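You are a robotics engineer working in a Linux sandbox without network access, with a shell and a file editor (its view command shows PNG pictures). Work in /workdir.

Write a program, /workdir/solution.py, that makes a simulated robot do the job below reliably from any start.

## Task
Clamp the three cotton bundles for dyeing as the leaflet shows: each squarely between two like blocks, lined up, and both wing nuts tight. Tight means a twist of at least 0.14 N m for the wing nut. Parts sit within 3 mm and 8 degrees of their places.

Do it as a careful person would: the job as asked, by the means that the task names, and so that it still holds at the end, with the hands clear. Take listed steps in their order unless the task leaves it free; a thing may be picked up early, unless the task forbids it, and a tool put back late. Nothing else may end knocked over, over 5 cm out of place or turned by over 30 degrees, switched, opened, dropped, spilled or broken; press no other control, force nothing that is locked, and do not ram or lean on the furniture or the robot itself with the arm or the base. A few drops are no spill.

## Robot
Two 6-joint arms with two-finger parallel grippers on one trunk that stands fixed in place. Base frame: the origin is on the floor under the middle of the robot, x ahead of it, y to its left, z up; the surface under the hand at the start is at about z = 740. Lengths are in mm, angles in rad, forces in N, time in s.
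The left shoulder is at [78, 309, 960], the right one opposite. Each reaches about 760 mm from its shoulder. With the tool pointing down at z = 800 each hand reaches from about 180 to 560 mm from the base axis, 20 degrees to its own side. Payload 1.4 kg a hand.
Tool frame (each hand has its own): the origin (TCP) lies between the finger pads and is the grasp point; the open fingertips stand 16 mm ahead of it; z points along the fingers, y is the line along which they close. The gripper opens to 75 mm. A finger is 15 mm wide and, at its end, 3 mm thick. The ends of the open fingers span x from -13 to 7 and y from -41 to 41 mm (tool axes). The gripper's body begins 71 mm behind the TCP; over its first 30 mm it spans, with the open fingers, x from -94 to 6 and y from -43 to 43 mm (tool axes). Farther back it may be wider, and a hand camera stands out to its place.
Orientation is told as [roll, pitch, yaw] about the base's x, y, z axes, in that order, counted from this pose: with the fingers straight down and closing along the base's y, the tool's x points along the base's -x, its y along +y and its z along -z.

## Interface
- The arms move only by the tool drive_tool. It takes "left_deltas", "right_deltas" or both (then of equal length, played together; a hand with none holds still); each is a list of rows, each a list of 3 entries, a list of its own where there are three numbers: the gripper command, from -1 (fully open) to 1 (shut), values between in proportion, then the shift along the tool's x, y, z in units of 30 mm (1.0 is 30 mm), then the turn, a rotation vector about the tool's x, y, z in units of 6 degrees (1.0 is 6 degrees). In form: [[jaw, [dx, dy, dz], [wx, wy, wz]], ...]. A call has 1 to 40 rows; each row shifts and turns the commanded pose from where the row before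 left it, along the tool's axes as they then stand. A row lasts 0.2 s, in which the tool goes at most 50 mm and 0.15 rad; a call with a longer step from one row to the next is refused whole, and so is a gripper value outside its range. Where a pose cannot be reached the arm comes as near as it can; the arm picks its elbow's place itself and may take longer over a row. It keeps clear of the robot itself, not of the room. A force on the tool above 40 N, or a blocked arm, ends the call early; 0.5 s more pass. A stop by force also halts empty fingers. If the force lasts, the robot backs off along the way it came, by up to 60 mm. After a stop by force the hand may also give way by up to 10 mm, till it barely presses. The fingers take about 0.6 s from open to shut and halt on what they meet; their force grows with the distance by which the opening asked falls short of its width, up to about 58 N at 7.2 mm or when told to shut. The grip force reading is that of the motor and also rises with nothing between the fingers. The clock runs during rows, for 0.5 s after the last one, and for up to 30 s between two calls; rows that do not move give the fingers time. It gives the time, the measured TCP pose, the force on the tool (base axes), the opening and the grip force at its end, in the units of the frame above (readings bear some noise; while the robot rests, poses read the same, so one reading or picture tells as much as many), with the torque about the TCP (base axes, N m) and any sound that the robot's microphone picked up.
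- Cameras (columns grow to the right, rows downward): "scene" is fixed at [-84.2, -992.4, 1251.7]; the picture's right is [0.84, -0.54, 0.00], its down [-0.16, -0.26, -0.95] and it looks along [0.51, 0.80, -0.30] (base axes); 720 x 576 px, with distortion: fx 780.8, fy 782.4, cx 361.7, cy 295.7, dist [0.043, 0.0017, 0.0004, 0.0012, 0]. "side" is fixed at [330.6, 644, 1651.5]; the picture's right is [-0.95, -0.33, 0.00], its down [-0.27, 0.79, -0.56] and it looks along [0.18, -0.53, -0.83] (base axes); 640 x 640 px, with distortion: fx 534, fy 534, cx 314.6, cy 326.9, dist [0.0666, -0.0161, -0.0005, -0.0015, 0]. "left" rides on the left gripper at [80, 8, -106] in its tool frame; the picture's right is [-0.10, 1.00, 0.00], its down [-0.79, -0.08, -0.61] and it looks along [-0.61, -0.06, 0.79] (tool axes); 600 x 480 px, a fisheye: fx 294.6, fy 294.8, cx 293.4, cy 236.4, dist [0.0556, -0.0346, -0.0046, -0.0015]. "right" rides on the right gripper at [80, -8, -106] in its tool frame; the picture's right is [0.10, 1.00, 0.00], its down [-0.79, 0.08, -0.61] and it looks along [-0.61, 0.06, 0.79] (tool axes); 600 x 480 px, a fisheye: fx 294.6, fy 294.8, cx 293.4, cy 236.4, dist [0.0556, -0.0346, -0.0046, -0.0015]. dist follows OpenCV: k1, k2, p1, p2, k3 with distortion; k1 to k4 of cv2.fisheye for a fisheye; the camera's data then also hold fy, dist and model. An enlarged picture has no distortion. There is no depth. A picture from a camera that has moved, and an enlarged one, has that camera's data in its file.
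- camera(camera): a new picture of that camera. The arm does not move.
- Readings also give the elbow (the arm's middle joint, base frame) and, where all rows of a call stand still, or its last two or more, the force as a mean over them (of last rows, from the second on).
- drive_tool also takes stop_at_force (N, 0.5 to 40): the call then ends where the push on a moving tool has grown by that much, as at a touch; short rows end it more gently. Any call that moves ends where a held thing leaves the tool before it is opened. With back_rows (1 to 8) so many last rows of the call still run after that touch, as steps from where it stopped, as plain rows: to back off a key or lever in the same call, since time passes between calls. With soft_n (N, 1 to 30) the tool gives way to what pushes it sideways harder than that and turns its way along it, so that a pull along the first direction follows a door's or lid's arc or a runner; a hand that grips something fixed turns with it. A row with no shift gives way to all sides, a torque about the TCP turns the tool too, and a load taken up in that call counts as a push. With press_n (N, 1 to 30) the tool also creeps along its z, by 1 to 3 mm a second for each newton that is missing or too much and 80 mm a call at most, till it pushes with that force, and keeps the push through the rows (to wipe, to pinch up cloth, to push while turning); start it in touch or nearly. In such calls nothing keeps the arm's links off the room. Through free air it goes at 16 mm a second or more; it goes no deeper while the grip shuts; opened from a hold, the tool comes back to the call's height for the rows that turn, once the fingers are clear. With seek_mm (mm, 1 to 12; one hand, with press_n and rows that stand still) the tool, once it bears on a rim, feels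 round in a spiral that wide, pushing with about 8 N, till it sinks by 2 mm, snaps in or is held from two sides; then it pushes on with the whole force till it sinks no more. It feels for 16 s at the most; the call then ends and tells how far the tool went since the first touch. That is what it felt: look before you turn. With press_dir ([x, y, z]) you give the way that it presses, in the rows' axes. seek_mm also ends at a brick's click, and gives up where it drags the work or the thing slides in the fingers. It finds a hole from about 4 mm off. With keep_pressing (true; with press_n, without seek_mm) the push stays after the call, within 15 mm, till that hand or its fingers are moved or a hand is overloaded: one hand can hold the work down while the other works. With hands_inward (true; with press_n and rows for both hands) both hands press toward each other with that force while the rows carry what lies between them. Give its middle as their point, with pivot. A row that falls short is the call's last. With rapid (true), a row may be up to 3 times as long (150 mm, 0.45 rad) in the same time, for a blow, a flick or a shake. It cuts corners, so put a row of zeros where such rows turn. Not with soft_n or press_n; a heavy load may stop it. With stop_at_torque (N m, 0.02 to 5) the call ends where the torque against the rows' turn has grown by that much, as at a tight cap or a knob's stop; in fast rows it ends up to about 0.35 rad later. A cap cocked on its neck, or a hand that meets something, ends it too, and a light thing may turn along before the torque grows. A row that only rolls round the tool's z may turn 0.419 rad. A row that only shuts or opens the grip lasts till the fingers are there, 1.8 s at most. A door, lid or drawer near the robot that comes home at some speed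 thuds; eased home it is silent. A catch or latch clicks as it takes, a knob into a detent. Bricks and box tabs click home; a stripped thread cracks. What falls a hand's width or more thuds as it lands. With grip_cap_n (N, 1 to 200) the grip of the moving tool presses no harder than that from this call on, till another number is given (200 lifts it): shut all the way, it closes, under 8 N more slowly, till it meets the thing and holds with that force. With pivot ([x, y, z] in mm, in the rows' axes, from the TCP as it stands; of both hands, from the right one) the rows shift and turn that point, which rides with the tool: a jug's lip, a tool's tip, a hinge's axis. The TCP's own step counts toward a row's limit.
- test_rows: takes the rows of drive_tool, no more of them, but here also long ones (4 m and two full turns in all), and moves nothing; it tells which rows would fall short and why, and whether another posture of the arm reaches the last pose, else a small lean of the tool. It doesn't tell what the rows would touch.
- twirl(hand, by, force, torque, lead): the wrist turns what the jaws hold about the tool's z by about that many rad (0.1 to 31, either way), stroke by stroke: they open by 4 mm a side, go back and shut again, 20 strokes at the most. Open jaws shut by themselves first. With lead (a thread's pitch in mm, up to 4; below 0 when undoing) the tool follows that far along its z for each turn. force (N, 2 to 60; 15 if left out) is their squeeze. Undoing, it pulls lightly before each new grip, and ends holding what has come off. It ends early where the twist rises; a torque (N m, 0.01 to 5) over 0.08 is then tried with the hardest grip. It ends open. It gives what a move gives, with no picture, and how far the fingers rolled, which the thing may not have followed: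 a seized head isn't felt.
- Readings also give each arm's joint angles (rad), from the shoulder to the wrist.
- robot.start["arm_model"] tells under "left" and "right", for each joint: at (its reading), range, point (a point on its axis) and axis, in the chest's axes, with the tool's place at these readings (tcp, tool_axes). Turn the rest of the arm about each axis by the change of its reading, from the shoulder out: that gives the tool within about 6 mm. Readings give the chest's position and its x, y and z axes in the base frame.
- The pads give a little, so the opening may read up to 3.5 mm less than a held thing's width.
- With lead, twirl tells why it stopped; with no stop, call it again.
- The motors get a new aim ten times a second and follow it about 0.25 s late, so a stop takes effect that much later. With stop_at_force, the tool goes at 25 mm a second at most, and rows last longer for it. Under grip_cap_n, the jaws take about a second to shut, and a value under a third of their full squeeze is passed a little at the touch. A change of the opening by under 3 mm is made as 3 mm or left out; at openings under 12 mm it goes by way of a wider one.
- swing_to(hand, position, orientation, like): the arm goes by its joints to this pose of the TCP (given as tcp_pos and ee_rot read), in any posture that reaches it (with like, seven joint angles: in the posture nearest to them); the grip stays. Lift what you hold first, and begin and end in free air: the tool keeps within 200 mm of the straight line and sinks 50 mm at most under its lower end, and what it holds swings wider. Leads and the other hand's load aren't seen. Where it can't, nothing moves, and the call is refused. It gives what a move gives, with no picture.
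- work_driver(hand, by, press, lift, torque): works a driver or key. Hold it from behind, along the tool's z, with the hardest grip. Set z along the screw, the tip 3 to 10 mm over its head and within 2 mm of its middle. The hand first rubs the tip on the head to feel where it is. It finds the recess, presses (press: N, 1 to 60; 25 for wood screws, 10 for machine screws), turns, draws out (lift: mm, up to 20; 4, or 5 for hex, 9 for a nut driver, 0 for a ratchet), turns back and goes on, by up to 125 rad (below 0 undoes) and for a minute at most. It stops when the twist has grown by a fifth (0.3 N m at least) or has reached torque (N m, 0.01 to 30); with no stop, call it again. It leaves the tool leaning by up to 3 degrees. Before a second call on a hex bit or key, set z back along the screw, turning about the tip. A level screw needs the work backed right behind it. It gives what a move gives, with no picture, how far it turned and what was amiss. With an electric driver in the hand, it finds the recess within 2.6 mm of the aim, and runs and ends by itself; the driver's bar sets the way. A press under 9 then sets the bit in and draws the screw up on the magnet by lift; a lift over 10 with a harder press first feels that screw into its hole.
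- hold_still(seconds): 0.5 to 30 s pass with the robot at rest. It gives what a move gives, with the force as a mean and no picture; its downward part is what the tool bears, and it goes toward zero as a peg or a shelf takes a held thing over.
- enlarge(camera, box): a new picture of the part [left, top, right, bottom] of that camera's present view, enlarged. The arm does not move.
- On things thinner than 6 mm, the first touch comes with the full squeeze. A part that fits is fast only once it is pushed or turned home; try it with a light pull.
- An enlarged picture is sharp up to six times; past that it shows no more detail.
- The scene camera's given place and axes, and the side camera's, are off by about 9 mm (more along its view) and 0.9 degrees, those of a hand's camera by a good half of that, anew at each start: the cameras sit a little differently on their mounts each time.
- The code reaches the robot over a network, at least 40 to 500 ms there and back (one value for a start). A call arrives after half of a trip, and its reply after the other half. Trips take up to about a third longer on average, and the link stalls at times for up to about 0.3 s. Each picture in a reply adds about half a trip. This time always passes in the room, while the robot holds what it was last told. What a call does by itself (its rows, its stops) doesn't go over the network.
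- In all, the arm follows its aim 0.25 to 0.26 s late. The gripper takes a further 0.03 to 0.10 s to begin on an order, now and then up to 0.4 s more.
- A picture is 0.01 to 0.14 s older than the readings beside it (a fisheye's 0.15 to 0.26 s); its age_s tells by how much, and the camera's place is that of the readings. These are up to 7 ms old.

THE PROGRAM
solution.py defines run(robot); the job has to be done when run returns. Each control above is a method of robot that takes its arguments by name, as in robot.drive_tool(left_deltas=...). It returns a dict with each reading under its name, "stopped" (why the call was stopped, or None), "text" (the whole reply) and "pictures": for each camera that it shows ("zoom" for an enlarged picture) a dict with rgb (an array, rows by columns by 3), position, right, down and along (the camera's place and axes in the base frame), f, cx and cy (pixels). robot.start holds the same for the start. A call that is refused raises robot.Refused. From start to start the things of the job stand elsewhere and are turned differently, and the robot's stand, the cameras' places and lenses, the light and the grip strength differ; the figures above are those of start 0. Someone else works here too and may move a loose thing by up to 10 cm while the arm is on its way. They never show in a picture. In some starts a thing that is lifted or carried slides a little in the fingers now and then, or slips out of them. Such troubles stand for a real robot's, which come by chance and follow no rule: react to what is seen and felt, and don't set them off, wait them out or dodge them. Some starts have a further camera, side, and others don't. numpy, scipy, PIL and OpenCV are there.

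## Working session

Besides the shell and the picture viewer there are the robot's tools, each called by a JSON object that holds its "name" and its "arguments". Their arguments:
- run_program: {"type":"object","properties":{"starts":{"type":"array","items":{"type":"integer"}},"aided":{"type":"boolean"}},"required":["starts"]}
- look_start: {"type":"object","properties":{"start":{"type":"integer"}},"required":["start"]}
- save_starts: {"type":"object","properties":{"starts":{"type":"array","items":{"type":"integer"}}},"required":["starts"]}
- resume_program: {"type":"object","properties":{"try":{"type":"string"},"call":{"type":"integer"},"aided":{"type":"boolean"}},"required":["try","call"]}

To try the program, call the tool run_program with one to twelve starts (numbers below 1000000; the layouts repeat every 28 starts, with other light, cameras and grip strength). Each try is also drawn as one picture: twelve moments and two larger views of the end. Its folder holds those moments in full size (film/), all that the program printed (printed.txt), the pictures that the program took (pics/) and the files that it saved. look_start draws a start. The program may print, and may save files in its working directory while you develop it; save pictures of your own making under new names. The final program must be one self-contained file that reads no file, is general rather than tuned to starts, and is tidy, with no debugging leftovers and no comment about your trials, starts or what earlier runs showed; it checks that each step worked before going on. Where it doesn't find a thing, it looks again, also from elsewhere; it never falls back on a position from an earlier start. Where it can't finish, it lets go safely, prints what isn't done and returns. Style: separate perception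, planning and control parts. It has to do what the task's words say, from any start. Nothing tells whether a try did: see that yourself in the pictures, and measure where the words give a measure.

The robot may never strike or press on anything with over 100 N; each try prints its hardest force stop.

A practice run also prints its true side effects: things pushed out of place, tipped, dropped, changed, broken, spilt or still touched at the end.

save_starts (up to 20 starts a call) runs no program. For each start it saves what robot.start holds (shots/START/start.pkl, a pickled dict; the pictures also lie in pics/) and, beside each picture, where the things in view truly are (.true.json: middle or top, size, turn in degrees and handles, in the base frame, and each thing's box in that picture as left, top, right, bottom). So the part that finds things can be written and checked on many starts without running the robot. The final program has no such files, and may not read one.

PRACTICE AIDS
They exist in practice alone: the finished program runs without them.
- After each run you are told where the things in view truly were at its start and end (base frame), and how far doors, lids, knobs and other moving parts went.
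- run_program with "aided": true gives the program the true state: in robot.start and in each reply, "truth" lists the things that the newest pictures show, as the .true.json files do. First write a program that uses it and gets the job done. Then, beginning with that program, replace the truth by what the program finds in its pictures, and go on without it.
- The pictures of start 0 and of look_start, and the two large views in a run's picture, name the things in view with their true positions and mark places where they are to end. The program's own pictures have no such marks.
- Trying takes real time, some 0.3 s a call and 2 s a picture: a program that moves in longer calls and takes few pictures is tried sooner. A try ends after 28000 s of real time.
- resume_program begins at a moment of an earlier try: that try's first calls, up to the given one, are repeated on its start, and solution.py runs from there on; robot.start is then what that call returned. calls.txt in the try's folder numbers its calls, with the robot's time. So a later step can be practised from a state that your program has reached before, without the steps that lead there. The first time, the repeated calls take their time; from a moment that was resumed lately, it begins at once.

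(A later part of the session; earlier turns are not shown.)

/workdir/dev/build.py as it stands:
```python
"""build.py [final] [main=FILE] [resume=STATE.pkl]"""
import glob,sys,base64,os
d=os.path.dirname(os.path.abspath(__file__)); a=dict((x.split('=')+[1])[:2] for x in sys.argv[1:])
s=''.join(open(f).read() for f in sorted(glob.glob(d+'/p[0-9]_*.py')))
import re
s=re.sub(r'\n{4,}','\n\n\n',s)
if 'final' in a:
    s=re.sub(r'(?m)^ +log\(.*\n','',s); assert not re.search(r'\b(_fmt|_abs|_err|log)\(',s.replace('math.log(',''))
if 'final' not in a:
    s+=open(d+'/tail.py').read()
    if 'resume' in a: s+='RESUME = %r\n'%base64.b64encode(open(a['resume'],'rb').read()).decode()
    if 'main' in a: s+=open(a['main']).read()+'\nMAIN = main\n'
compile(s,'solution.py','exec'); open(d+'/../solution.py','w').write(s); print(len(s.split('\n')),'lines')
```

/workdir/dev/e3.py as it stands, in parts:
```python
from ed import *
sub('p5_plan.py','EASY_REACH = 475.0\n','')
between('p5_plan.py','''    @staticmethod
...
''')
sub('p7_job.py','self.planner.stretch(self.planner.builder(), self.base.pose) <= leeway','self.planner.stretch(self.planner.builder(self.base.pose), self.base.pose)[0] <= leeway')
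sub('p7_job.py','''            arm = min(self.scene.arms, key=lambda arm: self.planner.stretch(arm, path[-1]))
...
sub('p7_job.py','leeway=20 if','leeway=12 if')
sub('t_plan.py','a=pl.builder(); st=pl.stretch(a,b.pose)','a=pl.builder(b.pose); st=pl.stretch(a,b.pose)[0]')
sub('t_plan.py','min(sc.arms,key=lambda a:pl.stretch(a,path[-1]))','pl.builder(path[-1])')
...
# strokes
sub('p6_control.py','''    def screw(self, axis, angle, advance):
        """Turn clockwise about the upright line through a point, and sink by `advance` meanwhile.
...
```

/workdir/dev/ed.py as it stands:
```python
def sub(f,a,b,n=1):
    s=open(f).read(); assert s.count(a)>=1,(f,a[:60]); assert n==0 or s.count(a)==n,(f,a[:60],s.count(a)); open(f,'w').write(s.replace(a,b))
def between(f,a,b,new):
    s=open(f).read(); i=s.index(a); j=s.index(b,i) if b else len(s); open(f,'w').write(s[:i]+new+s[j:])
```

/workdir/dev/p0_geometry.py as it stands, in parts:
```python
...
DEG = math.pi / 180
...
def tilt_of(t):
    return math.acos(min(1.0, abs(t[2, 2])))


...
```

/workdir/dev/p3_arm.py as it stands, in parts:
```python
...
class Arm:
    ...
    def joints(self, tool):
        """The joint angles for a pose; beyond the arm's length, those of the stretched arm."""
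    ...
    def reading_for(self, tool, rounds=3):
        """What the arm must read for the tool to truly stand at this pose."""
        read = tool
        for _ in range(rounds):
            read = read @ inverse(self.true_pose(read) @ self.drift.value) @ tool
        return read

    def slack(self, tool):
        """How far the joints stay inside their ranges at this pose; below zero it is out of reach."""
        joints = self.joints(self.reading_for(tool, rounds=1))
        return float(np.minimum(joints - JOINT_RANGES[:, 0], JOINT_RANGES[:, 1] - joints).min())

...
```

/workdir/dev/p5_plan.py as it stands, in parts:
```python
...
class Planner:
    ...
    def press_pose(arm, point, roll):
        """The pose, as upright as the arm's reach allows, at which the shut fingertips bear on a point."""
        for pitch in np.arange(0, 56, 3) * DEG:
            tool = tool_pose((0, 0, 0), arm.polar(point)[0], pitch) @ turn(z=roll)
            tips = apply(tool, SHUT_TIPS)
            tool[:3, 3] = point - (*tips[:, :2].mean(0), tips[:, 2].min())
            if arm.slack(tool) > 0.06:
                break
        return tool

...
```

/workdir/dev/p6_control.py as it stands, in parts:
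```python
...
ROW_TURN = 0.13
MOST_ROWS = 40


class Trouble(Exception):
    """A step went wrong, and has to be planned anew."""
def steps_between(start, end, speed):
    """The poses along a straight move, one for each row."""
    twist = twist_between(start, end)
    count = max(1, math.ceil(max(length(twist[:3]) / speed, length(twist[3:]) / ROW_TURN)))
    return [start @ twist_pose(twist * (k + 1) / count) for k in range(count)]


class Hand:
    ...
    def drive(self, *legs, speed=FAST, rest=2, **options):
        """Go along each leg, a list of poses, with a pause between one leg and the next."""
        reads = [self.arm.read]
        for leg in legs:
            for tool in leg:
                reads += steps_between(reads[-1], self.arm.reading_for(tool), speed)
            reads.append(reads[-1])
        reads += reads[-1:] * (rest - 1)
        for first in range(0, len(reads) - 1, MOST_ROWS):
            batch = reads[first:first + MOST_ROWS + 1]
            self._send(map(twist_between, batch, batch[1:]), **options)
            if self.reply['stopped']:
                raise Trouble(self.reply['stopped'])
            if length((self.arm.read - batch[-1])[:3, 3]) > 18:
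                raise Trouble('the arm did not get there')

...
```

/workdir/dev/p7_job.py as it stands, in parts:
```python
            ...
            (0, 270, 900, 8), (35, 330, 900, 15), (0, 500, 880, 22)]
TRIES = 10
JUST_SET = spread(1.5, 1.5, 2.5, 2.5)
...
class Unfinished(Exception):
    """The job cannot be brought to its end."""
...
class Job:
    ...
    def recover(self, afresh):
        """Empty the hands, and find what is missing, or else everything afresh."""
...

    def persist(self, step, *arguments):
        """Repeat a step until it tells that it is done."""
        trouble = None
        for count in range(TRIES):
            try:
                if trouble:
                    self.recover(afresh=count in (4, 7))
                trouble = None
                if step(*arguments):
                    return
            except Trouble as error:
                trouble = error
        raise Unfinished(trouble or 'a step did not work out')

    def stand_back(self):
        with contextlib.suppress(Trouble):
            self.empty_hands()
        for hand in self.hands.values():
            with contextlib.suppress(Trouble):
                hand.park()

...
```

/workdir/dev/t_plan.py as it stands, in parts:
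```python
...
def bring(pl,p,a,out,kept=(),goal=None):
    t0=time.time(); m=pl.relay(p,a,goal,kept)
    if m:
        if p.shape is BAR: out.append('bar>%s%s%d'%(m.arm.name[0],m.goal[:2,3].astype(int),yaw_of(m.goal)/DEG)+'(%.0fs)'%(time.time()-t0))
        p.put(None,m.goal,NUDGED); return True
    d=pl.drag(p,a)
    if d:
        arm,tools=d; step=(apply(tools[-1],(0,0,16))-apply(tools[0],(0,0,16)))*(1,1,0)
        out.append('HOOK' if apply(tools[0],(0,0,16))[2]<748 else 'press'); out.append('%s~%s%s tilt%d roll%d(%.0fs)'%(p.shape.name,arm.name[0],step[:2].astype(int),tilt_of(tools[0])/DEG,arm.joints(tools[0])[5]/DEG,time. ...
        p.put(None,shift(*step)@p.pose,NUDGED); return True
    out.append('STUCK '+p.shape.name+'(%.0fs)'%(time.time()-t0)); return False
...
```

```bash
cd /workdir/dev; export OMP_NUM_THREADS=1 OPENBLAS_NUM_THREADS=1; cp -r /workdir/dev /workdir/dev_bak_061; python - <<'E'
from ed import *
sub('p6_control.py',"""MOST_ROWS = 40
""","""MOST_ROWS = 40
LEAST_ELBOW = 0.28                       # an arm that is straighter than this gets out of control
""")
sub('p6_control.py',"""            for tool in leg:
                reads += steps_between(reads[-1], self.arm.reading_for(tool), speed)
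""","""            for read in map(self.arm.reading_for, leg):
                if self.arm.joints(read)[2] < LEAST_ELBOW:
                    raise Trouble('the arm is too short for that')
                reads += steps_between(reads[-1], read, speed)
""")
sub('p5_plan.py',"if arm.slack(tool) > 0.06:","if arm.slack(tool) > (0.25 if pitch < 40 * DEG else 0.12):")
sub('p7_job.py',"TRIES = 10","TRIES = 16")
between('p7_job.py',"    def persist(self","    def stand_back","""    def persist(self, step, *arguments):
        \"\"\"Repeat a step until it tells that it is done.\"\"\"
        trouble, troubles = None, 0
        for _ in range(TRIES):
            try:
                if trouble:
                    self.recover(afresh=troubles % 4 == 0)
                trouble = None
                if step(*arguments):
                    return
            except Trouble as error:
                trouble, troubles = error, troubles + 1
        raise Unfinished(trouble or 'a step did not work out')

""")
sub('t_plan.py',"tilt%d roll%d(%.0fs)'%(p.shape.name,arm.name[0],step[:2].astype(int),tilt_of(tools[0])/DEG,","el%.2f tilt%d roll%d(%.0fs)'%(p.shape.name,arm.name[0],step[:2].astype(int),arm.joints(tools[0])[2],tilt_of(tools[0])/DEG,")
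E
cat ed.py; grep -n "def persist" -A18 p7_job.py; python build.py; timeout 570 python t_plan.py
```

```text
def sub(f,a,b,n=1):
    s=open(f).read(); assert s.count(a)>=1,(f,a[:60]); assert n==0 or s.count(a)==n,(f,a[:60],s.count(a)); open(f,'w').write(s.replace(a,b))
def between(f,a,b,new):
    s=open(f).read(); i=s.index(a); j=s.index(b,i) if b else len(s); open(f,'w').write(s[:i]+new+s[j:])
515:    def persist(self, step, *arguments):
516-        """Repeat a step until it tells that it is done."""
517-        trouble, troubles = None, 0
518-        for _ in range(TRIES):
519-            try:
520-                if trouble:
521-                    self.recover(afresh=troubles % 4 == 0)
522-                trouble = None
523-                if step(*arguments):
524-                    return
525-            except Trouble as error:
526-                trouble, troubles = error, troubles + 1
527-        raise Unfinished(trouble or 'a step did not work out')
528-
529-    def stand_back(self):
530-        with contextlib.suppress(Trouble):
531-            self.empty_hands()
532-        for hand in self.hands.values():
533-            with contextlib.suppress(Trouble):
2401 lines
0 stretch 51 -> [-60  40] 0 [] left left | HOOK bar~r[-130  -40] el0.69 tilt36 roll86(0s) bar>r[480   0]165(1s) moves 6 7s
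1 stretch 98 -> [-120   20] 0 ['bundle', 'bundle'] right right | HOOK bar~l[-40   0] el0.66 tilt11 roll85(0s) bar>l[320 120]90(1s) moves 7 9s
2 stretch 83 -> [-80   0] -40 [] left left | HOOK bar~l[-170    0] el0.49 tilt45 roll86(30s) moves 3 36s
3 stretch 34 -> [-60  20] 0 [] left left | HOOK bar~l[-150  119] el0.68 tilt36 roll86(1s) moves 5 5s
4 stretch 52 -> [-60  20] -12 [] right left | press bundle~l[-180  140] el0.52 tilt48 roll87(15s) HOOK bar~l[-160    0] el0.67 tilt42 roll86(9s) moves 4 27s
5 stretch -88 left | moves 0 3s
6 stretch -20 left | press bar~l[ -90 -300] el0.62 tilt14 roll85(2s) bar>r[400   0]119(1s) moves 5 7s
7 stretch -58 left | moves 1 3s
8 stretch 54 -> [-59   0] -24 [] right left | HOOK bar~r[-119   40] el0.68 tilt26 roll85(1s) moves 1 5s
9 stretch -58 left | moves 0 3s
10 stretch 24 -> [-19  20] -11 [] left left | press bar~l[-170  300] el0.71 tilt24 roll85(4s) moves 5 13s
11 stretch 32 -> [19 20] 40 [] left left | moves 1 4s
12 stretch 105 -> [-100   39] -12 ['triangle'] right left | moves 3 6s
13 stretch 26 -> [20 20] -12 [] left left | moves 0 4s
14 stretch 46 -> [-60   0] -12 ['bundle'] left left | HOOK bar~r[-90 -40] el0.69 tilt29 roll85(9s) moves 1 14s
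15 stretch 52 -> [-60  20] -12 [] right left | HOOK bar~l[-70  19] el0.68 tilt21 roll85(0s) moves 3 4s
16 stretch -5 left | moves 0 3s
17 stretch 43 -> [-40   0] -11 [] left left | press square~l[-140  -80] el0.66 tilt33 roll86(0s) HOOK bar~l[-120   60] el0.65 tilt29 roll85(1s) moves 6 6s
18 stretch 95 -> [-60   0] -39 [] right left | press bar~l[-80 180] el0.73 tilt18 roll85(2s) moves 4 7s
19 stretch 0 -> [-20   0] 0 [] left left | HOOK bar~l[-100  -80] el0.65 tilt39 roll86(9s) moves 3 13s
20 stretch 70 -> [ 0 59] -40 [] left left | HOOK bar~l[-50   0] el0.68 tilt29 roll85(6s) moves 2 10s
21 stretch -24 left | moves 0 2s
22 stretch -40 left | HOOK bar~l[-40  20] el0.66 tilt18 roll85(1s) moves 3 3s
23 stretch 107 -> [-100  -80] 54 ['nut'] left left | moves 1 4s
24 stretch 103 -> [-40 100] -54 ['round'] left left | HOOK bar~l[-110   39] el0.60 tilt42 roll86(11s) moves 6 18s
25 stretch 115 -> [-100   60] -12 ['round', 'round'] right left | press square~l[-160  -40] el0.69 tilt36 roll86(0s) HOOK bar~l[-110   20] el0.62 tilt29 roll86(1s) moves 6 7s
26 stretch 16 -> [-20  40] 24 ['triangle'] left left | moves 1 5s
27 stretch 58 -> [-60  19] -12 ['bundle'] right left | HOOK bar~r[-90 -40] el0.72 tilt33 roll86(3s) moves 3 9s
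```

{"name": "run_program", "arguments": {"starts": [158,198,200,220,215,210,221,213,206,196,199,223], "aided": true}}

```text
start 158: the program ran to its end; ended at 1448 s after 746 calls; force stops 0; side effects: none; picture: runs/062_start158/film.png
truly, at the start (base frame, mm): dye clamp base middle [512.0, 139.0, 784.0], turned -71.0 degrees; round resist block middle [419.0, 327.0, 748.0], turned -88.0 degrees; round resist block middle [493.0, 372.0, 748.0], turned -147.0 degrees; folded cotton bundle middle [577.0, -90.0, 750.0], turned -164.0 degrees; square resist block middle [418.0, 420.0, 748.0], turned -54.0 degrees; square resist block middle [525.0, 453.0, 748.0], turned -18.0 degrees; folded cotton bundle middle [572.0, -182.0, 750.0], turned 84.0 degrees; triangle resist block middle [473.0, 573.0, 748.0], turned -51.0 degrees; triangle resist block middle [563.0, 373.0, 748.0], turned -76.0 degrees; folded cotton bundle middle [508.0, -279.0, 750.0], turned -99.0 degrees; clamp bar middle [638.0, 291.0, 746.0], turned 87.0 degrees; wing nut middle [484.0, -88.0, 750.0], turned -130.0 degrees; wing nut middle [432.0, -200.0, 750.0], turned -77.0 degrees
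truly, at the end (base frame, mm): dye clamp base middle [448.0, 131.0, 784.0], turned -102.0 degrees; round resist block middle [464.0, 205.0, 796.0], turned -58.0 degrees; round resist block middle [464.0, 205.0, 760.0], turned 129.0 degrees; folded cotton bundle middle [447.0, 131.0, 778.0], turned -102.0 degrees; square resist block middle [448.0, 130.0, 760.0], turned -102.0 degrees; square resist block middle [448.0, 130.0, 796.0], turned -12.0 degrees; folded cotton bundle middle [432.0, 55.0, 778.0], turned 169.0 degrees; triangle resist block middle [434.0, 55.0, 796.0], turned -102.0 degrees; triangle resist block middle [424.0, 53.0, 760.0], turned 138.0 degrees; folded cotton bundle middle [463.0, 206.0, 778.0], turned 167.0 degrees; clamp bar middle [448.0, 131.0, 810.0], turned -102.0 degrees; wing nut middle [420.0, 3.0, 826.0], turned -41.0 degrees; wing nut middle [475.0, 258.0, 826.0], turned -44.0 degrees; centre medallion middle [505.0, -715.0, 744.0], turned -90.0 degrees
The three bundles are clamped and both wing nuts are tight.
ro(0 0|-0) sq(1 0|0) tr(-0 -0|-0) bu(-0 -1|-1) bu(0 -1|0) bu(2 0|1) ro(0 0|-0) sq(1 0|0) tr(1 -0|0) ba(-0 0|0) nu(0 0|826) nu(1 -1|826)
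calls 746 sim 1447.3 cpu 217 missing []

start 198: the program ran to its end; ended at 1465 s after 641 calls; force stops 0; side effects: none; picture: runs/062_start198/film.png
truly, at the start (base frame, mm): dye clamp base middle [468.0, 145.0, 784.0], turned 136.0 degrees; round resist block middle [365.0, 339.0, 748.0], turned -174.0 degrees; round resist block middle [571.0, 455.0, 748.0], turned 18.0 degrees; folded cotton bundle middle [523.0, -58.0, 750.0], turned -61.0 degrees; square resist block middle [554.0, 311.0, 748.0], turned -95.0 degrees; square resist block middle [591.0, 520.0, 748.0], turned -85.0 degrees; folded cotton bundle middle [601.0, -213.0, 750.0], turned -115.0 degrees; triangle resist block middle [444.0, 534.0, 748.0], turned -47.0 degrees; triangle resist block middle [471.0, 381.0, 748.0], turned 76.0 degrees; folded cotton bundle middle [470.0, -299.0, 750.0], turned -88.0 degrees; clamp bar middle [687.0, 72.0, 746.0], turned -72.0 degrees; wing nut middle [392.0, -53.0, 750.0], turned -131.0 degrees; wing nut middle [456.0, -185.0, 750.0], turned -92.0 degrees
truly, at the end (base frame, mm): dye clamp base middle [375.0, 142.0, 784.0], turned 89.0 degrees; round resist block middle [374.0, 65.0, 796.0], turned 84.0 degrees; round resist block middle [374.0, 66.0, 760.0], turned -71.0 degrees; folded cotton bundle middle [375.0, 142.0, 778.0], turned -91.0 degrees; square resist block middle [375.0, 141.0, 760.0], turned 179.0 degrees; square resist block middle [376.0, 140.0, 796.0], turned -91.0 degrees; folded cotton bundle middle [377.0, 218.0, 778.0], turned 179.0 degrees; triangle resist block middle [384.0, 212.0, 796.0], turned -151.0 degrees; triangle resist block middle [384.0, 222.0, 760.0], turned -31.0 degrees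; folded cotton bundle middle [374.0, 65.0, 778.0], turned 0.0 degrees; clamp bar middle [375.0, 142.0, 810.0], turned -91.0 degrees; wing nut middle [377.0, 272.0, 826.0], turned -49.0 degrees; wing nut middle [373.0, 12.0, 826.0], turned 26.0 degrees; centre medallion middle [455.0, -715.0, 744.0], turned -90.0 degrees
The three bundles are clamped and both wing nuts are tight.
ro(-0 -0|0) sq(-1 -0|0) tr(-1 -0|0) bu(-1 -0|1) bu(0 0|0) bu(0 -1|0) ro(-1 -0|0) sq(-2 -1|0) tr(-0 -1|-0) ba(0 0|0) nu(-0 -0|826) nu(0 0|826)
calls 641 sim 1464.1 cpu 188 missing []

start 200: the program ran to its end; ended at 1440 s after 722 calls; force stops 0; side effects: none; picture: runs/062_start200/film.png
truly, at the start (base frame, mm): dye clamp base middle [475.0, 152.0, 784.0], turned -74.0 degrees; round resist block middle [421.0, 408.0, 748.0], turned -65.0 degrees; round resist block middle [487.0, 374.0, 748.0], turned -110.0 degrees; folded cotton bundle middle [708.0, 18.0, 750.0], turned -122.0 degrees; square resist block middle [398.0, 480.0, 748.0], turned 69.0 degrees; square resist block middle [573.0, 513.0, 748.0], turned -88.0 degrees; folded cotton bundle middle [612.0, -104.0, 750.0], turned -14.0 degrees; triangle resist block middle [470.0, 595.0, 748.0], turned -88.0 degrees; triangle resist block middle [623.0, 329.0, 748.0], turned -105.0 degrees; folded cotton bundle middle [558.0, -210.0, 750.0], turned -127.0 degrees; clamp bar middle [701.0, 370.0, 746.0], turned 86.0 degrees; wing nut middle [418.0, -95.0, 750.0], turned -155.0 degrees; wing nut middle [467.0, -147.0, 750.0], turned -55.0 degrees
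truly, at the end (base frame, mm): dye clamp base middle [433.0, 168.0, 784.0], turned -92.0 degrees; round resist block middle [435.0, 244.0, 796.0], turned -89.0 degrees; round resist block middle [435.0, 244.0, 760.0], turned 171.0 degrees; folded cotton bundle middle [430.0, 94.0, 778.0], turned 178.0 degrees; square resist block middle [433.0, 168.0, 760.0], turned -2.0 degrees; square resist block middle [433.0, 168.0, 796.0], turned -91.0 degrees; folded cotton bundle middle [433.0, 169.0, 778.0], turned -92.0 degrees; triangle resist block middle [423.0, 88.0, 760.0], turned 148.0 degrees; triangle resist block middle [434.0, 92.0, 796.0], turned -92.0 degrees; folded cotton bundle middle [435.0, 245.0, 778.0], turned 88.0 degrees; clamp bar middle [433.0, 169.0, 810.0], turned -92.0 degrees; wing nut middle [437.0, 298.0, 826.0], turned -92.0 degrees; wing nut middle [429.0, 38.0, 826.0], turned -62.0 degrees; centre medallion middle [505.0, -665.0, 744.0], turned -90.0 degrees; red fabric petal middle [451.0, -765.0, 746.0], turned -88.0 degrees
The three bundles are clamped and both wing nuts are tight.
ro(-0 -1|0) sq(-0 0|0) tr(-1 -0|0) bu(-1 -1|0) bu(-1 -0|0) bu(-2 -0|0) ro(-0 -1|0) sq(-0 0|1) tr(-0 1|0) ba(-1 -0|0) nu(-0 -1|826) nu(0 1|826)
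calls 722 sim 1440.1 cpu 212 missing []

start 220: the program ran to its end; ended at 1431 s after 762 calls; force stops 0; side effects: none; picture: runs/062_start220/film.png
truly, at the start (base frame, mm): dye clamp base middle [460.0, 92.0, 784.0], turned -14.0 degrees; round resist block middle [425.0, 319.0, 748.0], turned -108.0 degrees; round resist block middle [644.0, 371.0, 748.0], turned -138.0 degrees; folded cotton bundle middle [563.0, -86.0, 750.0], turned -122.0 degrees; square resist block middle [413.0, 397.0, 748.0], turned 52.0 degrees; square resist block middle [582.0, 453.0, 748.0], turned -98.0 degrees; folded cotton bundle middle [651.0, -180.0, 750.0], turned -71.0 degrees; triangle resist block middle [401.0, 470.0, 748.0], turned -59.0 degrees; triangle resist block middle [575.0, 360.0, 748.0], turned -116.0 degrees; folded cotton bundle middle [520.0, -260.0, 750.0], turned -125.0 degrees; clamp bar middle [673.0, 94.0, 746.0], turned -84.0 degrees; wing nut middle [493.0, -136.0, 750.0], turned -92.0 degrees; wing nut middle [376.0, -140.0, 750.0], turned -18.0 degrees
truly, at the end (base frame, mm): dye clamp base middle [414.0, 211.0, 784.0], turned -68.0 degrees; round resist block middle [384.0, 280.0, 760.0], turned -165.0 degrees; round resist block middle [384.0, 280.0, 796.0], turned -98.0 degrees; folded cotton bundle middle [413.0, 210.0, 778.0], turned -157.0 degrees; square resist block middle [413.0, 210.0, 760.0], turned 112.0 degrees; square resist block middle [413.0, 210.0, 796.0], turned -67.0 degrees; folded cotton bundle middle [442.0, 141.0, 778.0], turned -157.0 degrees; triangle resist block middle [439.0, 133.0, 796.0], turned 172.0 degrees; triangle resist block middle [438.0, 132.0, 760.0], turned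 173.0 degrees; folded cotton bundle middle [384.0, 282.0, 778.0], turned -159.0 degrees; clamp bar middle [413.0, 210.0, 810.0], turned -68.0 degrees; wing nut middle [463.0, 90.0, 826.0], turned -30.0 degrees; wing nut middle [364.0, 331.0, 826.0], turned 106.0 degrees; centre medallion middle [455.0, -715.0, 744.0], turned -90.0 degrees; red fabric petal middle [401.0, -815.0, 746.0], turned -88.0 degrees
The three bundles are clamped and both wing nuts are tight.
ro(1 -2|0) sq(1 -1|0) tr(1 -0|1) bu(-1 -1|-1) bu(1 -1|1) bu(-1 -0|1) ro(1 -2|0) sq(1 -1|1) tr(0 1|0) ba(1 -1|0) nu(0 -1|826) nu(1 0|826)
calls 762 sim 1431.0 cpu 227 missing []

start 215: the program ran to its end; ended at 1289 s after 662 calls; force stops 0; side effects: none; picture: runs/062_start215/film.png
truly, at the start (base frame, mm): dye clamp base middle [456.0, 139.0, 784.0], turned 54.0 degrees; round resist block middle [375.0, 326.0, 748.0], turned -115.0 degrees; round resist block middle [537.0, 459.0, 748.0], turned -126.0 degrees; folded cotton bundle middle [539.0, -82.0, 750.0], turned -112.0 degrees; square resist block middle [348.0, 395.0, 748.0], turned -99.0 degrees; square resist block middle [582.0, 529.0, 748.0], turned -134.0 degrees; folded cotton bundle middle [546.0, -184.0, 750.0], turned -70.0 degrees; triangle resist block middle [339.0, 492.0, 748.0], turned -72.0 degrees; triangle resist block middle [526.0, 370.0, 748.0], turned -94.0 degrees; folded cotton bundle middle [508.0, -317.0, 750.0], turned -85.0 degrees; clamp bar middle [639.0, -1.0, 746.0], turned 98.0 degrees; wing nut middle [374.0, -138.0, 750.0], turned -110.0 degrees; wing nut middle [454.0, -123.0, 750.0], turned 173.0 degrees
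truly, at the end (base frame, mm): dye clamp base middle [449.0, 130.0, 784.0], turned 48.0 degrees; round resist block middle [398.0, 73.0, 760.0], turned -90.0 degrees; round resist block middle [399.0, 72.0, 796.0], turned -172.0 degrees; folded cotton bundle middle [500.0, 187.0, 778.0], turned -42.0 degrees; square resist block middle [449.0, 130.0, 760.0], turned -132.0 degrees; square resist block middle [450.0, 130.0, 796.0], turned 137.0 degrees; folded cotton bundle middle [399.0, 73.0, 778.0], turned -41.0 degrees; triangle resist block middle [509.0, 185.0, 760.0], turned -72.0 degrees; triangle resist block middle [509.0, 185.0, 796.0], turned -72.0 degrees; folded cotton bundle middle [449.0, 128.0, 778.0], turned -42.0 degrees; clamp bar middle [450.0, 130.0, 810.0], turned 48.0 degrees; wing nut middle [363.0, 32.0, 826.0], turned -6.0 degrees; wing nut middle [536.0, 227.0, 826.0], turned 148.0 degrees; centre medallion middle [405.0, -715.0, 744.0], turned -90.0 degrees; red fabric petal middle [351.0, -815.0, 746.0], turned -88.0 degrees
The three bundles are clamped and both wing nuts are tight.
ro(-0 -0|-0) sq(0 0|-0) tr(-0 -1|-0) bu(0 -1|1) bu(-1 -1|-0) bu(0 0|-0) ro(-1 -2|-0) sq(1 -1|-1) tr(-0 -1|-0) ba(1 -1|0) nu(-0 -2|826) nu(0 0|826)
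calls 662 sim 1289.2 cpu 204 missing []

start 210: the program ran to its end; ended at 1778 s after 790 calls; force stops 0; side effects: none; picture: runs/062_start210/film.png
truly, at the start (base frame, mm): dye clamp base middle [484.0, 130.0, 784.0], turned -89.0 degrees; round resist block middle [378.0, 336.0, 748.0], turned -125.0 degrees; round resist block middle [561.0, 388.0, 748.0], turned -130.0 degrees; folded cotton bundle middle [385.0, -4.0, 750.0], turned -141.0 degrees; square resist block middle [354.0, 459.0, 748.0], turned -100.0 degrees; square resist block middle [462.0, 441.0, 748.0], turned 115.0 degrees; folded cotton bundle middle [484.0, -184.0, 750.0], turned 21.0 degrees; triangle resist block middle [350.0, 542.0, 748.0], turned -82.0 degrees; triangle resist block middle [459.0, 345.0, 748.0], turned -80.0 degrees; folded cotton bundle middle [478.0, -306.0, 750.0], turned -68.0 degrees; clamp bar middle [599.0, -47.0, 746.0], turned 86.0 degrees; wing nut middle [393.0, -134.0, 750.0], turned 46.0 degrees; wing nut middle [307.0, -91.0, 750.0], turned 179.0 degrees
truly, at the end (base frame, mm): dye clamp base middle [439.0, 128.0, 784.0], turned -112.0 degrees; round resist block middle [467.0, 199.0, 796.0], turned -148.0 degrees; round resist block middle [467.0, 199.0, 760.0], turned 125.0 degrees; folded cotton bundle middle [466.0, 198.0, 778.0], turned -23.0 degrees; square resist block middle [439.0, 128.0, 796.0], turned -111.0 degrees; square resist block middle [439.0, 128.0, 760.0], turned 68.0 degrees; folded cotton bundle middle [412.0, 58.0, 778.0], turned 68.0 degrees; triangle resist block middle [403.0, 55.0, 760.0], turned 128.0 degrees; triangle resist block middle [413.0, 56.0, 796.0], turned -112.0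 degrees; folded cotton bundle middle [440.0, 128.0, 778.0], turned 159.0 degrees; clamp bar middle [439.0, 128.0, 810.0], turned 68.0 degrees; wing nut middle [390.0, 8.0, 826.0], turned 142.0 degrees; wing nut middle [488.0, 249.0, 826.0], turned -25.0 degrees; centre medallion middle [405.0, -715.0, 744.0], turned -90.0 degrees; red fabric petal middle [351.0, -815.0, 746.0], turned -88.0 degrees
The three bundles are clamped and both wing nuts are tight.
ro(-0 -1|0) sq(0 0|0) tr(-0 1|0) bu(1 -1|-1) bu(-0 1|1) bu(-1 1|0) ro(-0 -1|0) sq(0 0|1) tr(0 1|0) ba(0 0|0) nu(-1 0|826) nu(-0 -0|826)
calls 790 sim 1776.9 cpu 239 missing []

start 221: the program ran to its end; ended at 1542 s after 733 calls; force stops 0; side effects: none; picture: runs/062_start221/film.png
truly, at the start (base frame, mm): dye clamp base middle [517.0, 87.0, 784.0], turned -79.0 degrees; round resist block middle [412.0, 212.0, 748.0], turned -105.0 degrees; round resist block middle [446.0, 316.0, 748.0], turned -87.0 degrees; folded cotton bundle middle [614.0, -128.0, 750.0], turned -133.0 degrees; square resist block middle [502.0, 389.0, 748.0], turned -83.0 degrees; square resist block middle [683.0, 500.0, 748.0], turned -127.0 degrees; folded cotton bundle middle [569.0, -223.0, 750.0], turned -75.0 degrees; triangle resist block middle [506.0, 469.0, 748.0], turned -66.0 degrees; triangle resist block middle [536.0, 313.0, 748.0], turned -67.0 degrees; folded cotton bundle middle [677.0, -254.0, 750.0], turned -52.0 degrees; clamp bar middle [650.0, 165.0, 746.0], turned -90.0 degrees; wing nut middle [436.0, -149.0, 750.0], turned -103.0 degrees; wing nut middle [393.0, -262.0, 750.0], turned -52.0 degrees
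truly, at the end (base frame, mm): dye clamp base middle [442.0, 82.0, 784.0], turned -116.0 degrees; round resist block middle [475.0, 151.0, 760.0], turned 156.0 degrees; round resist block middle [474.0, 150.0, 796.0], turned -131.0 degrees; folded cotton bundle middle [442.0, 82.0, 778.0], turned -117.0 degrees; square resist block middle [441.0, 83.0, 760.0], turned -117.0 degrees; square resist block middle [441.0, 82.0, 796.0], turned -116.0 degrees; folded cotton bundle middle [475.0, 151.0, 778.0], turned -27.0 degrees; triangle resist block middle [399.0, 13.0, 760.0], turned 124.0 degrees; triangle resist block middle [404.0, 21.0, 796.0], turned 4.0 degrees; folded cotton bundle middle [407.0, 14.0, 778.0], turned -27.0 degrees; clamp bar middle [441.0, 83.0, 810.0], turned 64.0 degrees; wing nut middle [384.0, -34.0, 826.0], turned 24.0 degrees; wing nut middle [499.0, 199.0, 826.0], turned -92.0 degrees; centre medallion middle [505.0, -765.0, 744.0], turned -90.0 degrees
The three bundles are clamped and both wing nuts are tight.
ro(-0 -1|-0) sq(-0 -1|-1) tr(-1 -1|0) bu(-0 -1|-1) bu(0 0|-1) bu(0 -2|-1) ro(1 -1|0) sq(0 -1|0) tr(1 -0|0) ba(-0 -1|0) nu(-0 -0|826) nu(-0 -1|826)
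calls 733 sim 1541.1 cpu 228 missing []

start 213: the program ran to its end; ended at 1426 s after 768 calls; force stops 0; side effects: none; picture: runs/062_start213/film.png
truly, at the start (base frame, mm): dye clamp base middle [477.0, 258.0, 784.0], turned 129.0 degrees; round resist block middle [378.0, 462.0, 748.0], turned -80.0 degrees; round resist block middle [590.0, 552.0, 748.0], turned -119.0 degrees; folded cotton bundle middle [574.0, 12.0, 750.0], turned 7.0 degrees; square resist block middle [491.0, 569.0, 748.0], turned -90.0 degrees; square resist block middle [625.0, 613.0, 748.0], turned 81.0 degrees; folded cotton bundle middle [606.0, -117.0, 750.0], turned -83.0 degrees; triangle resist block middle [387.0, 660.0, 748.0], turned -54.0 degrees; triangle resist block middle [508.0, 457.0, 748.0], turned -74.0 degrees; folded cotton bundle middle [504.0, -215.0, 750.0], turned -67.0 degrees; clamp bar middle [664.0, 343.0, 746.0], turned -94.0 degrees; wing nut middle [400.0, 61.0, 750.0], turned -155.0 degrees; wing nut middle [343.0, -76.0, 750.0], turned -69.0 degrees
truly, at the end (base frame, mm): dye clamp base middle [435.0, 268.0, 784.0], turned 117.0 degrees; round resist block middle [470.0, 200.0, 760.0], turned 144.0 degrees; round resist block middle [470.0, 200.0, 796.0], turned -123.0 degrees; folded cotton bundle middle [401.0, 336.0, 778.0], turned -64.0 degrees; square resist block middle [436.0, 267.0, 760.0], turned -63.0 degrees; square resist block middle [436.0, 267.0, 796.0], turned 116.0 degrees; folded cotton bundle middle [435.0, 268.0, 778.0], turned 27.0 degrees; triangle resist block middle [410.0, 334.0, 796.0], turned -124.0 degrees; triangle resist block middle [411.0, 334.0, 760.0], turned -124.0 degrees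; folded cotton bundle middle [470.0, 200.0, 778.0], turned -153.0 degrees; clamp bar middle [436.0, 268.0, 810.0], turned 117.0 degrees; wing nut middle [494.0, 152.0, 826.0], turned -21.0 degrees; wing nut middle [377.0, 384.0, 826.0], turned -96.0 degrees; centre medallion middle [455.0, -615.0, 744.0], turned -90.0 degrees; red fabric petal middle [401.0, -715.0, 746.0], turned -88.0 degrees; blue fabric petal middle [506.0, -716.0, 746.0], turned -79.0 degrees
The three bundles are clamped and both wing nuts are tight.
ro(-0 -0|0) sq(-1 -0|0) tr(-1 -2|-1) bu(-0 -0|0) bu(-0 0|0) bu(0 -1|-1) ro(-0 -0|-0) sq(-1 -0|-1) tr(-0 -1|-1) ba(-0 -1|0) nu(-0 0|826) nu(-0 -1|826)
calls 768 sim 1425.3 cpu 218 missing []

start 206: the program ran to its end; ended at 1338 s after 669 calls; force stops 0; side effects: none; picture: runs/062_start206/film.png
truly, at the start (base frame, mm): dye clamp base middle [456.0, 288.0, 784.0], turned 136.0 degrees; round resist block middle [439.0, 466.0, 748.0], turned 171.0 degrees; round resist block middle [632.0, 566.0, 748.0], turned -55.0 degrees; folded cotton bundle middle [513.0, 8.0, 750.0], turned -91.0 degrees; square resist block middle [434.0, 554.0, 748.0], turned -80.0 degrees; square resist block middle [566.0, 652.0, 748.0], turned -119.0 degrees; folded cotton bundle middle [601.0, -49.0, 750.0], turned -118.0 degrees; triangle resist block middle [522.0, 540.0, 748.0], turned -85.0 degrees; triangle resist block middle [547.0, 462.0, 748.0], turned -94.0 degrees; folded cotton bundle middle [420.0, -217.0, 750.0], turned 93.0 degrees; clamp bar middle [662.0, 233.0, 746.0], turned -91.0 degrees; wing nut middle [384.0, 70.0, 750.0], turned 154.0 degrees; wing nut middle [420.0, -79.0, 750.0], turned -73.0 degrees
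truly, at the end (base frame, mm): dye clamp base middle [427.0, 252.0, 784.0], turned 113.0 degrees; round resist block middle [456.0, 181.0, 760.0], turned 74.0 degrees; round resist block middle [456.0, 181.0, 796.0], turned -102.0 degrees; folded cotton bundle middle [456.0, 181.0, 778.0], turned -157.0 degrees; square resist block middle [427.0, 251.0, 760.0], turned -67.0 degrees; square resist block middle [427.0, 251.0, 796.0], turned -157.0 degrees; folded cotton bundle middle [397.0, 322.0, 778.0], turned -67.0 degrees; triangle resist block middle [406.0, 319.0, 796.0], turned -128.0 degrees; triangle resist block middle [406.0, 319.0, 760.0], turned -128.0 degrees; folded cotton bundle middle [428.0, 251.0, 778.0], turned -67.0 degrees; clamp bar middle [427.0, 251.0, 810.0], turned 113.0 degrees; wing nut middle [377.0, 372.0, 826.0], turned -2.0 degrees; wing nut middle [477.0, 132.0, 826.0], turned -27.0 degrees; centre medallion middle [455.0, -615.0, 744.0], turned -90.0 degrees; red fabric petal middle [401.0, -715.0, 746.0], turned -88.0 degrees; blue fabric petal middle [506.0, -716.0, 746.0], turned -79.0 degrees
The three bundles are clamped and both wing nuts are tight.
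ro(-1 1|-0) sq(-1 0|0) tr(-1 0|-1) bu(-1 1|0) bu(-1 -1|0) bu(0 0|0) ro(-1 1|-0) sq(-1 0|0) tr(-1 0|-1) ba(-1 0|0) nu(0 1|826) nu(-0 -1|826)
calls 669 sim 1337.9 cpu 202 missing []

start 196: the program ran to its end; ended at 1352 s after 698 calls; force stops 0; side effects: none; picture: runs/062_start196/film.png
truly, at the start (base frame, mm): dye clamp base middle [471.0, 164.0, 784.0], turned 112.0 degrees; round resist block middle [446.0, 381.0, 748.0], turned -107.0 degrees; round resist block middle [591.0, 423.0, 748.0], turned -81.0 degrees; folded cotton bundle middle [555.0, -46.0, 750.0], turned -11.0 degrees; square resist block middle [373.0, 444.0, 748.0], turned -38.0 degrees; square resist block middle [584.0, 513.0, 748.0], turned -95.0 degrees; folded cotton bundle middle [499.0, -128.0, 750.0], turned -88.0 degrees; triangle resist block middle [433.0, 502.0, 748.0], turned -84.0 degrees; triangle resist block middle [624.0, 249.0, 748.0], turned -71.0 degrees; folded cotton bundle middle [565.0, -320.0, 750.0], turned -94.0 degrees; clamp bar middle [661.0, -140.0, 746.0], turned 95.0 degrees; wing nut middle [393.0, -43.0, 750.0], turned 12.0 degrees; wing nut middle [355.0, -219.0, 750.0], turned -27.0 degrees
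truly, at the end (base frame, mm): dye clamp base middle [415.0, 198.0, 784.0], turned 100.0 degrees; round resist block middle [428.0, 123.0, 760.0], turned 162.0 degrees; round resist block middle [429.0, 124.0, 796.0], turned -139.0 degrees; folded cotton bundle middle [402.0, 273.0, 778.0], turned -80.0 degrees; square resist block middle [415.0, 198.0, 760.0], turned -80.0 degrees; square resist block middle [415.0, 198.0, 796.0], turned -80.0 degrees; folded cotton bundle middle [415.0, 197.0, 778.0], turned 10.0 degrees; triangle resist block middle [410.0, 268.0, 760.0], turned -140.0 degrees; triangle resist block middle [408.0, 279.0, 796.0], turned -20.0 degrees; folded cotton bundle middle [428.0, 123.0, 778.0], turned -80.0 degrees; clamp bar middle [415.0, 199.0, 810.0], turned 100.0 degrees; wing nut middle [437.0, 70.0, 826.0], turned 141.0 degrees; wing nut middle [393.0, 326.0, 826.0], turned -103.0 degrees; centre medallion middle [455.0, -715.0, 744.0], turned -90.0 degrees; red fabric petal middle [401.0, -815.0, 746.0], turned -88.0 degrees
The three bundles are clamped and both wing nuts are tight.
ro(-0 0|-0) sq(0 0|0) tr(-1 -0|-0) bu(-0 0|0) bu(-1 0|0) bu(0 -0|0) ro(1 -1|0) sq(0 0|0) tr(-0 -0|0) ba(1 -0|0) nu(0 1|826) nu(-0 -1|826)
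calls 698 sim 1352.2 cpu 205 missing []

start 199: the program ran to its end; ended at 1933 s after 841 calls; force stops 0; side effects: none; picture: runs/062_start199/film.png
truly, at the start (base frame, mm): dye clamp base middle [483.0, 265.0, 784.0], turned 120.0 degrees; round resist block middle [430.0, 481.0, 748.0], turned -86.0 degrees; round resist block middle [520.0, 542.0, 748.0], turned -115.0 degrees; folded cotton bundle middle [557.0, 15.0, 750.0], turned -104.0 degrees; square resist block middle [456.0, 571.0, 748.0], turned -98.0 degrees; square resist block middle [526.0, 675.0, 748.0], turned -146.0 degrees; folded cotton bundle middle [591.0, -83.0, 750.0], turned 104.0 degrees; triangle resist block middle [387.0, 614.0, 748.0], turned -104.0 degrees; triangle resist block middle [508.0, 474.0, 748.0], turned -66.0 degrees; folded cotton bundle middle [548.0, -223.0, 750.0], turned -66.0 degrees; clamp bar middle [688.0, 353.0, 746.0], turned -107.0 degrees; wing nut middle [519.0, -59.0, 750.0], turned 75.0 degrees; wing nut middle [470.0, 38.0, 750.0], turned 20.0 degrees
truly, at the end (base frame, mm): dye clamp base middle [443.0, 300.0, 784.0], turned 121.0 degrees; round resist block middle [482.0, 233.0, 796.0], turned -24.0 degrees; round resist block middle [482.0, 234.0, 760.0], turned 166.0 degrees; folded cotton bundle middle [482.0, 235.0, 778.0], turned -149.0 degrees; square resist block middle [442.0, 299.0, 760.0], turned -59.0 degrees; square resist block middle [444.0, 298.0, 796.0], turned -150.0 degrees; folded cotton bundle middle [402.0, 365.0, 778.0], turned 31.0 degrees; triangle resist block middle [413.0, 363.0, 796.0], turned -120.0 degrees; triangle resist block middle [412.0, 363.0, 760.0], turned -119.0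 degrees; folded cotton bundle middle [443.0, 299.0, 778.0], turned -150.0 degrees; clamp bar middle [442.0, 299.0, 810.0], turned 121.0 degrees; wing nut middle [376.0, 411.0, 826.0], turned 56.0 degrees; wing nut middle [510.0, 188.0, 826.0], turned 163.0 degrees; centre medallion middle [455.0, -615.0, 744.0], turned -90.0 degrees; red fabric petal middle [401.0, -715.0, 746.0], turned -88.0 degrees; blue fabric petal middle [506.0, -716.0, 746.0], turned -79.0 degrees
The three bundles are clamped and both wing nuts are tight.
ro(-1 1|-0) sq(-0 1|0) tr(-1 1|-0) bu(0 0|0) bu(-1 1|-1) bu(1 2|0) ro(-2 1|-0) sq(-2 0|-1) tr(-1 0|-1) ba(-0 1|0) nu(-1 0|826) nu(-0 0|826)
calls 841 sim 1931.8 cpu 240 missing []

start 223: the program ran to its end; ended at 1698 s after 860 calls; force stops 0; side effects: none; picture: runs/062_start223/film.png
truly, at the start (base frame, mm): dye clamp base middle [517.0, 119.0, 784.0], turned 80.0 degrees; round resist block middle [357.0, 270.0, 748.0], turned 110.0 degrees; round resist block middle [533.0, 382.0, 748.0], turned 160.0 degrees; folded cotton bundle middle [392.0, -19.0, 750.0], turned -106.0 degrees; square resist block middle [394.0, 379.0, 748.0], turned -71.0 degrees; square resist block middle [496.0, 519.0, 748.0], turned -134.0 degrees; folded cotton bundle middle [556.0, -98.0, 750.0], turned -160.0 degrees; triangle resist block middle [384.0, 503.0, 748.0], turned -36.0 degrees; triangle resist block middle [460.0, 361.0, 748.0], turned -86.0 degrees; folded cotton bundle middle [525.0, -279.0, 750.0], turned -86.0 degrees; clamp bar middle [638.0, -119.0, 746.0], turned -90.0 degrees; wing nut middle [465.0, -94.0, 750.0], turned -130.0 degrees; wing nut middle [330.0, -207.0, 750.0], turned -65.0 degrees
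truly, at the end (base frame, mm): dye clamp base middle [469.0, 133.0, 784.0], turned 63.0 degrees; round resist block middle [435.0, 66.0, 760.0], turned 154.0 degrees; round resist block middle [434.0, 65.0, 796.0], turned 129.0 degrees; folded cotton bundle middle [435.0, 66.0, 778.0], turned -117.0 degrees; square resist block middle [468.0, 133.0, 760.0], turned -117.0 degrees; square resist block middle [469.0, 133.0, 796.0], turned 153.0 degrees; folded cotton bundle middle [502.0, 201.0, 778.0], turned -27.0 degrees; triangle resist block middle [510.0, 204.0, 796.0], turned -57.0 degrees; triangle resist block middle [511.0, 203.0, 760.0], turned -57.0 degrees; folded cotton bundle middle [468.0, 133.0, 778.0], turned 63.0 degrees; clamp bar middle [469.0, 134.0, 810.0], turned -117.0 degrees; wing nut middle [527.0, 250.0, 826.0], turned -14.0 degrees; wing nut middle [410.0, 17.0, 826.0], turned 11.0 degrees; centre medallion middle [405.0, -765.0, 744.0], turned -90.0 degrees
The three bundles are clamped and both wing nuts are tight.
ro(1 -0|0) sq(-0 1|0) tr(0 1|-0) bu(1 -0|0) bu(-0 1|0) bu(-0 1|0) ro(-0 0|-0) sq(0 0|0) tr(0 3|-0) ba(1 0|0) nu(-0 -0|826) nu(1 1|826)
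calls 860 sim 1697.4 cpu 238 missing []
```

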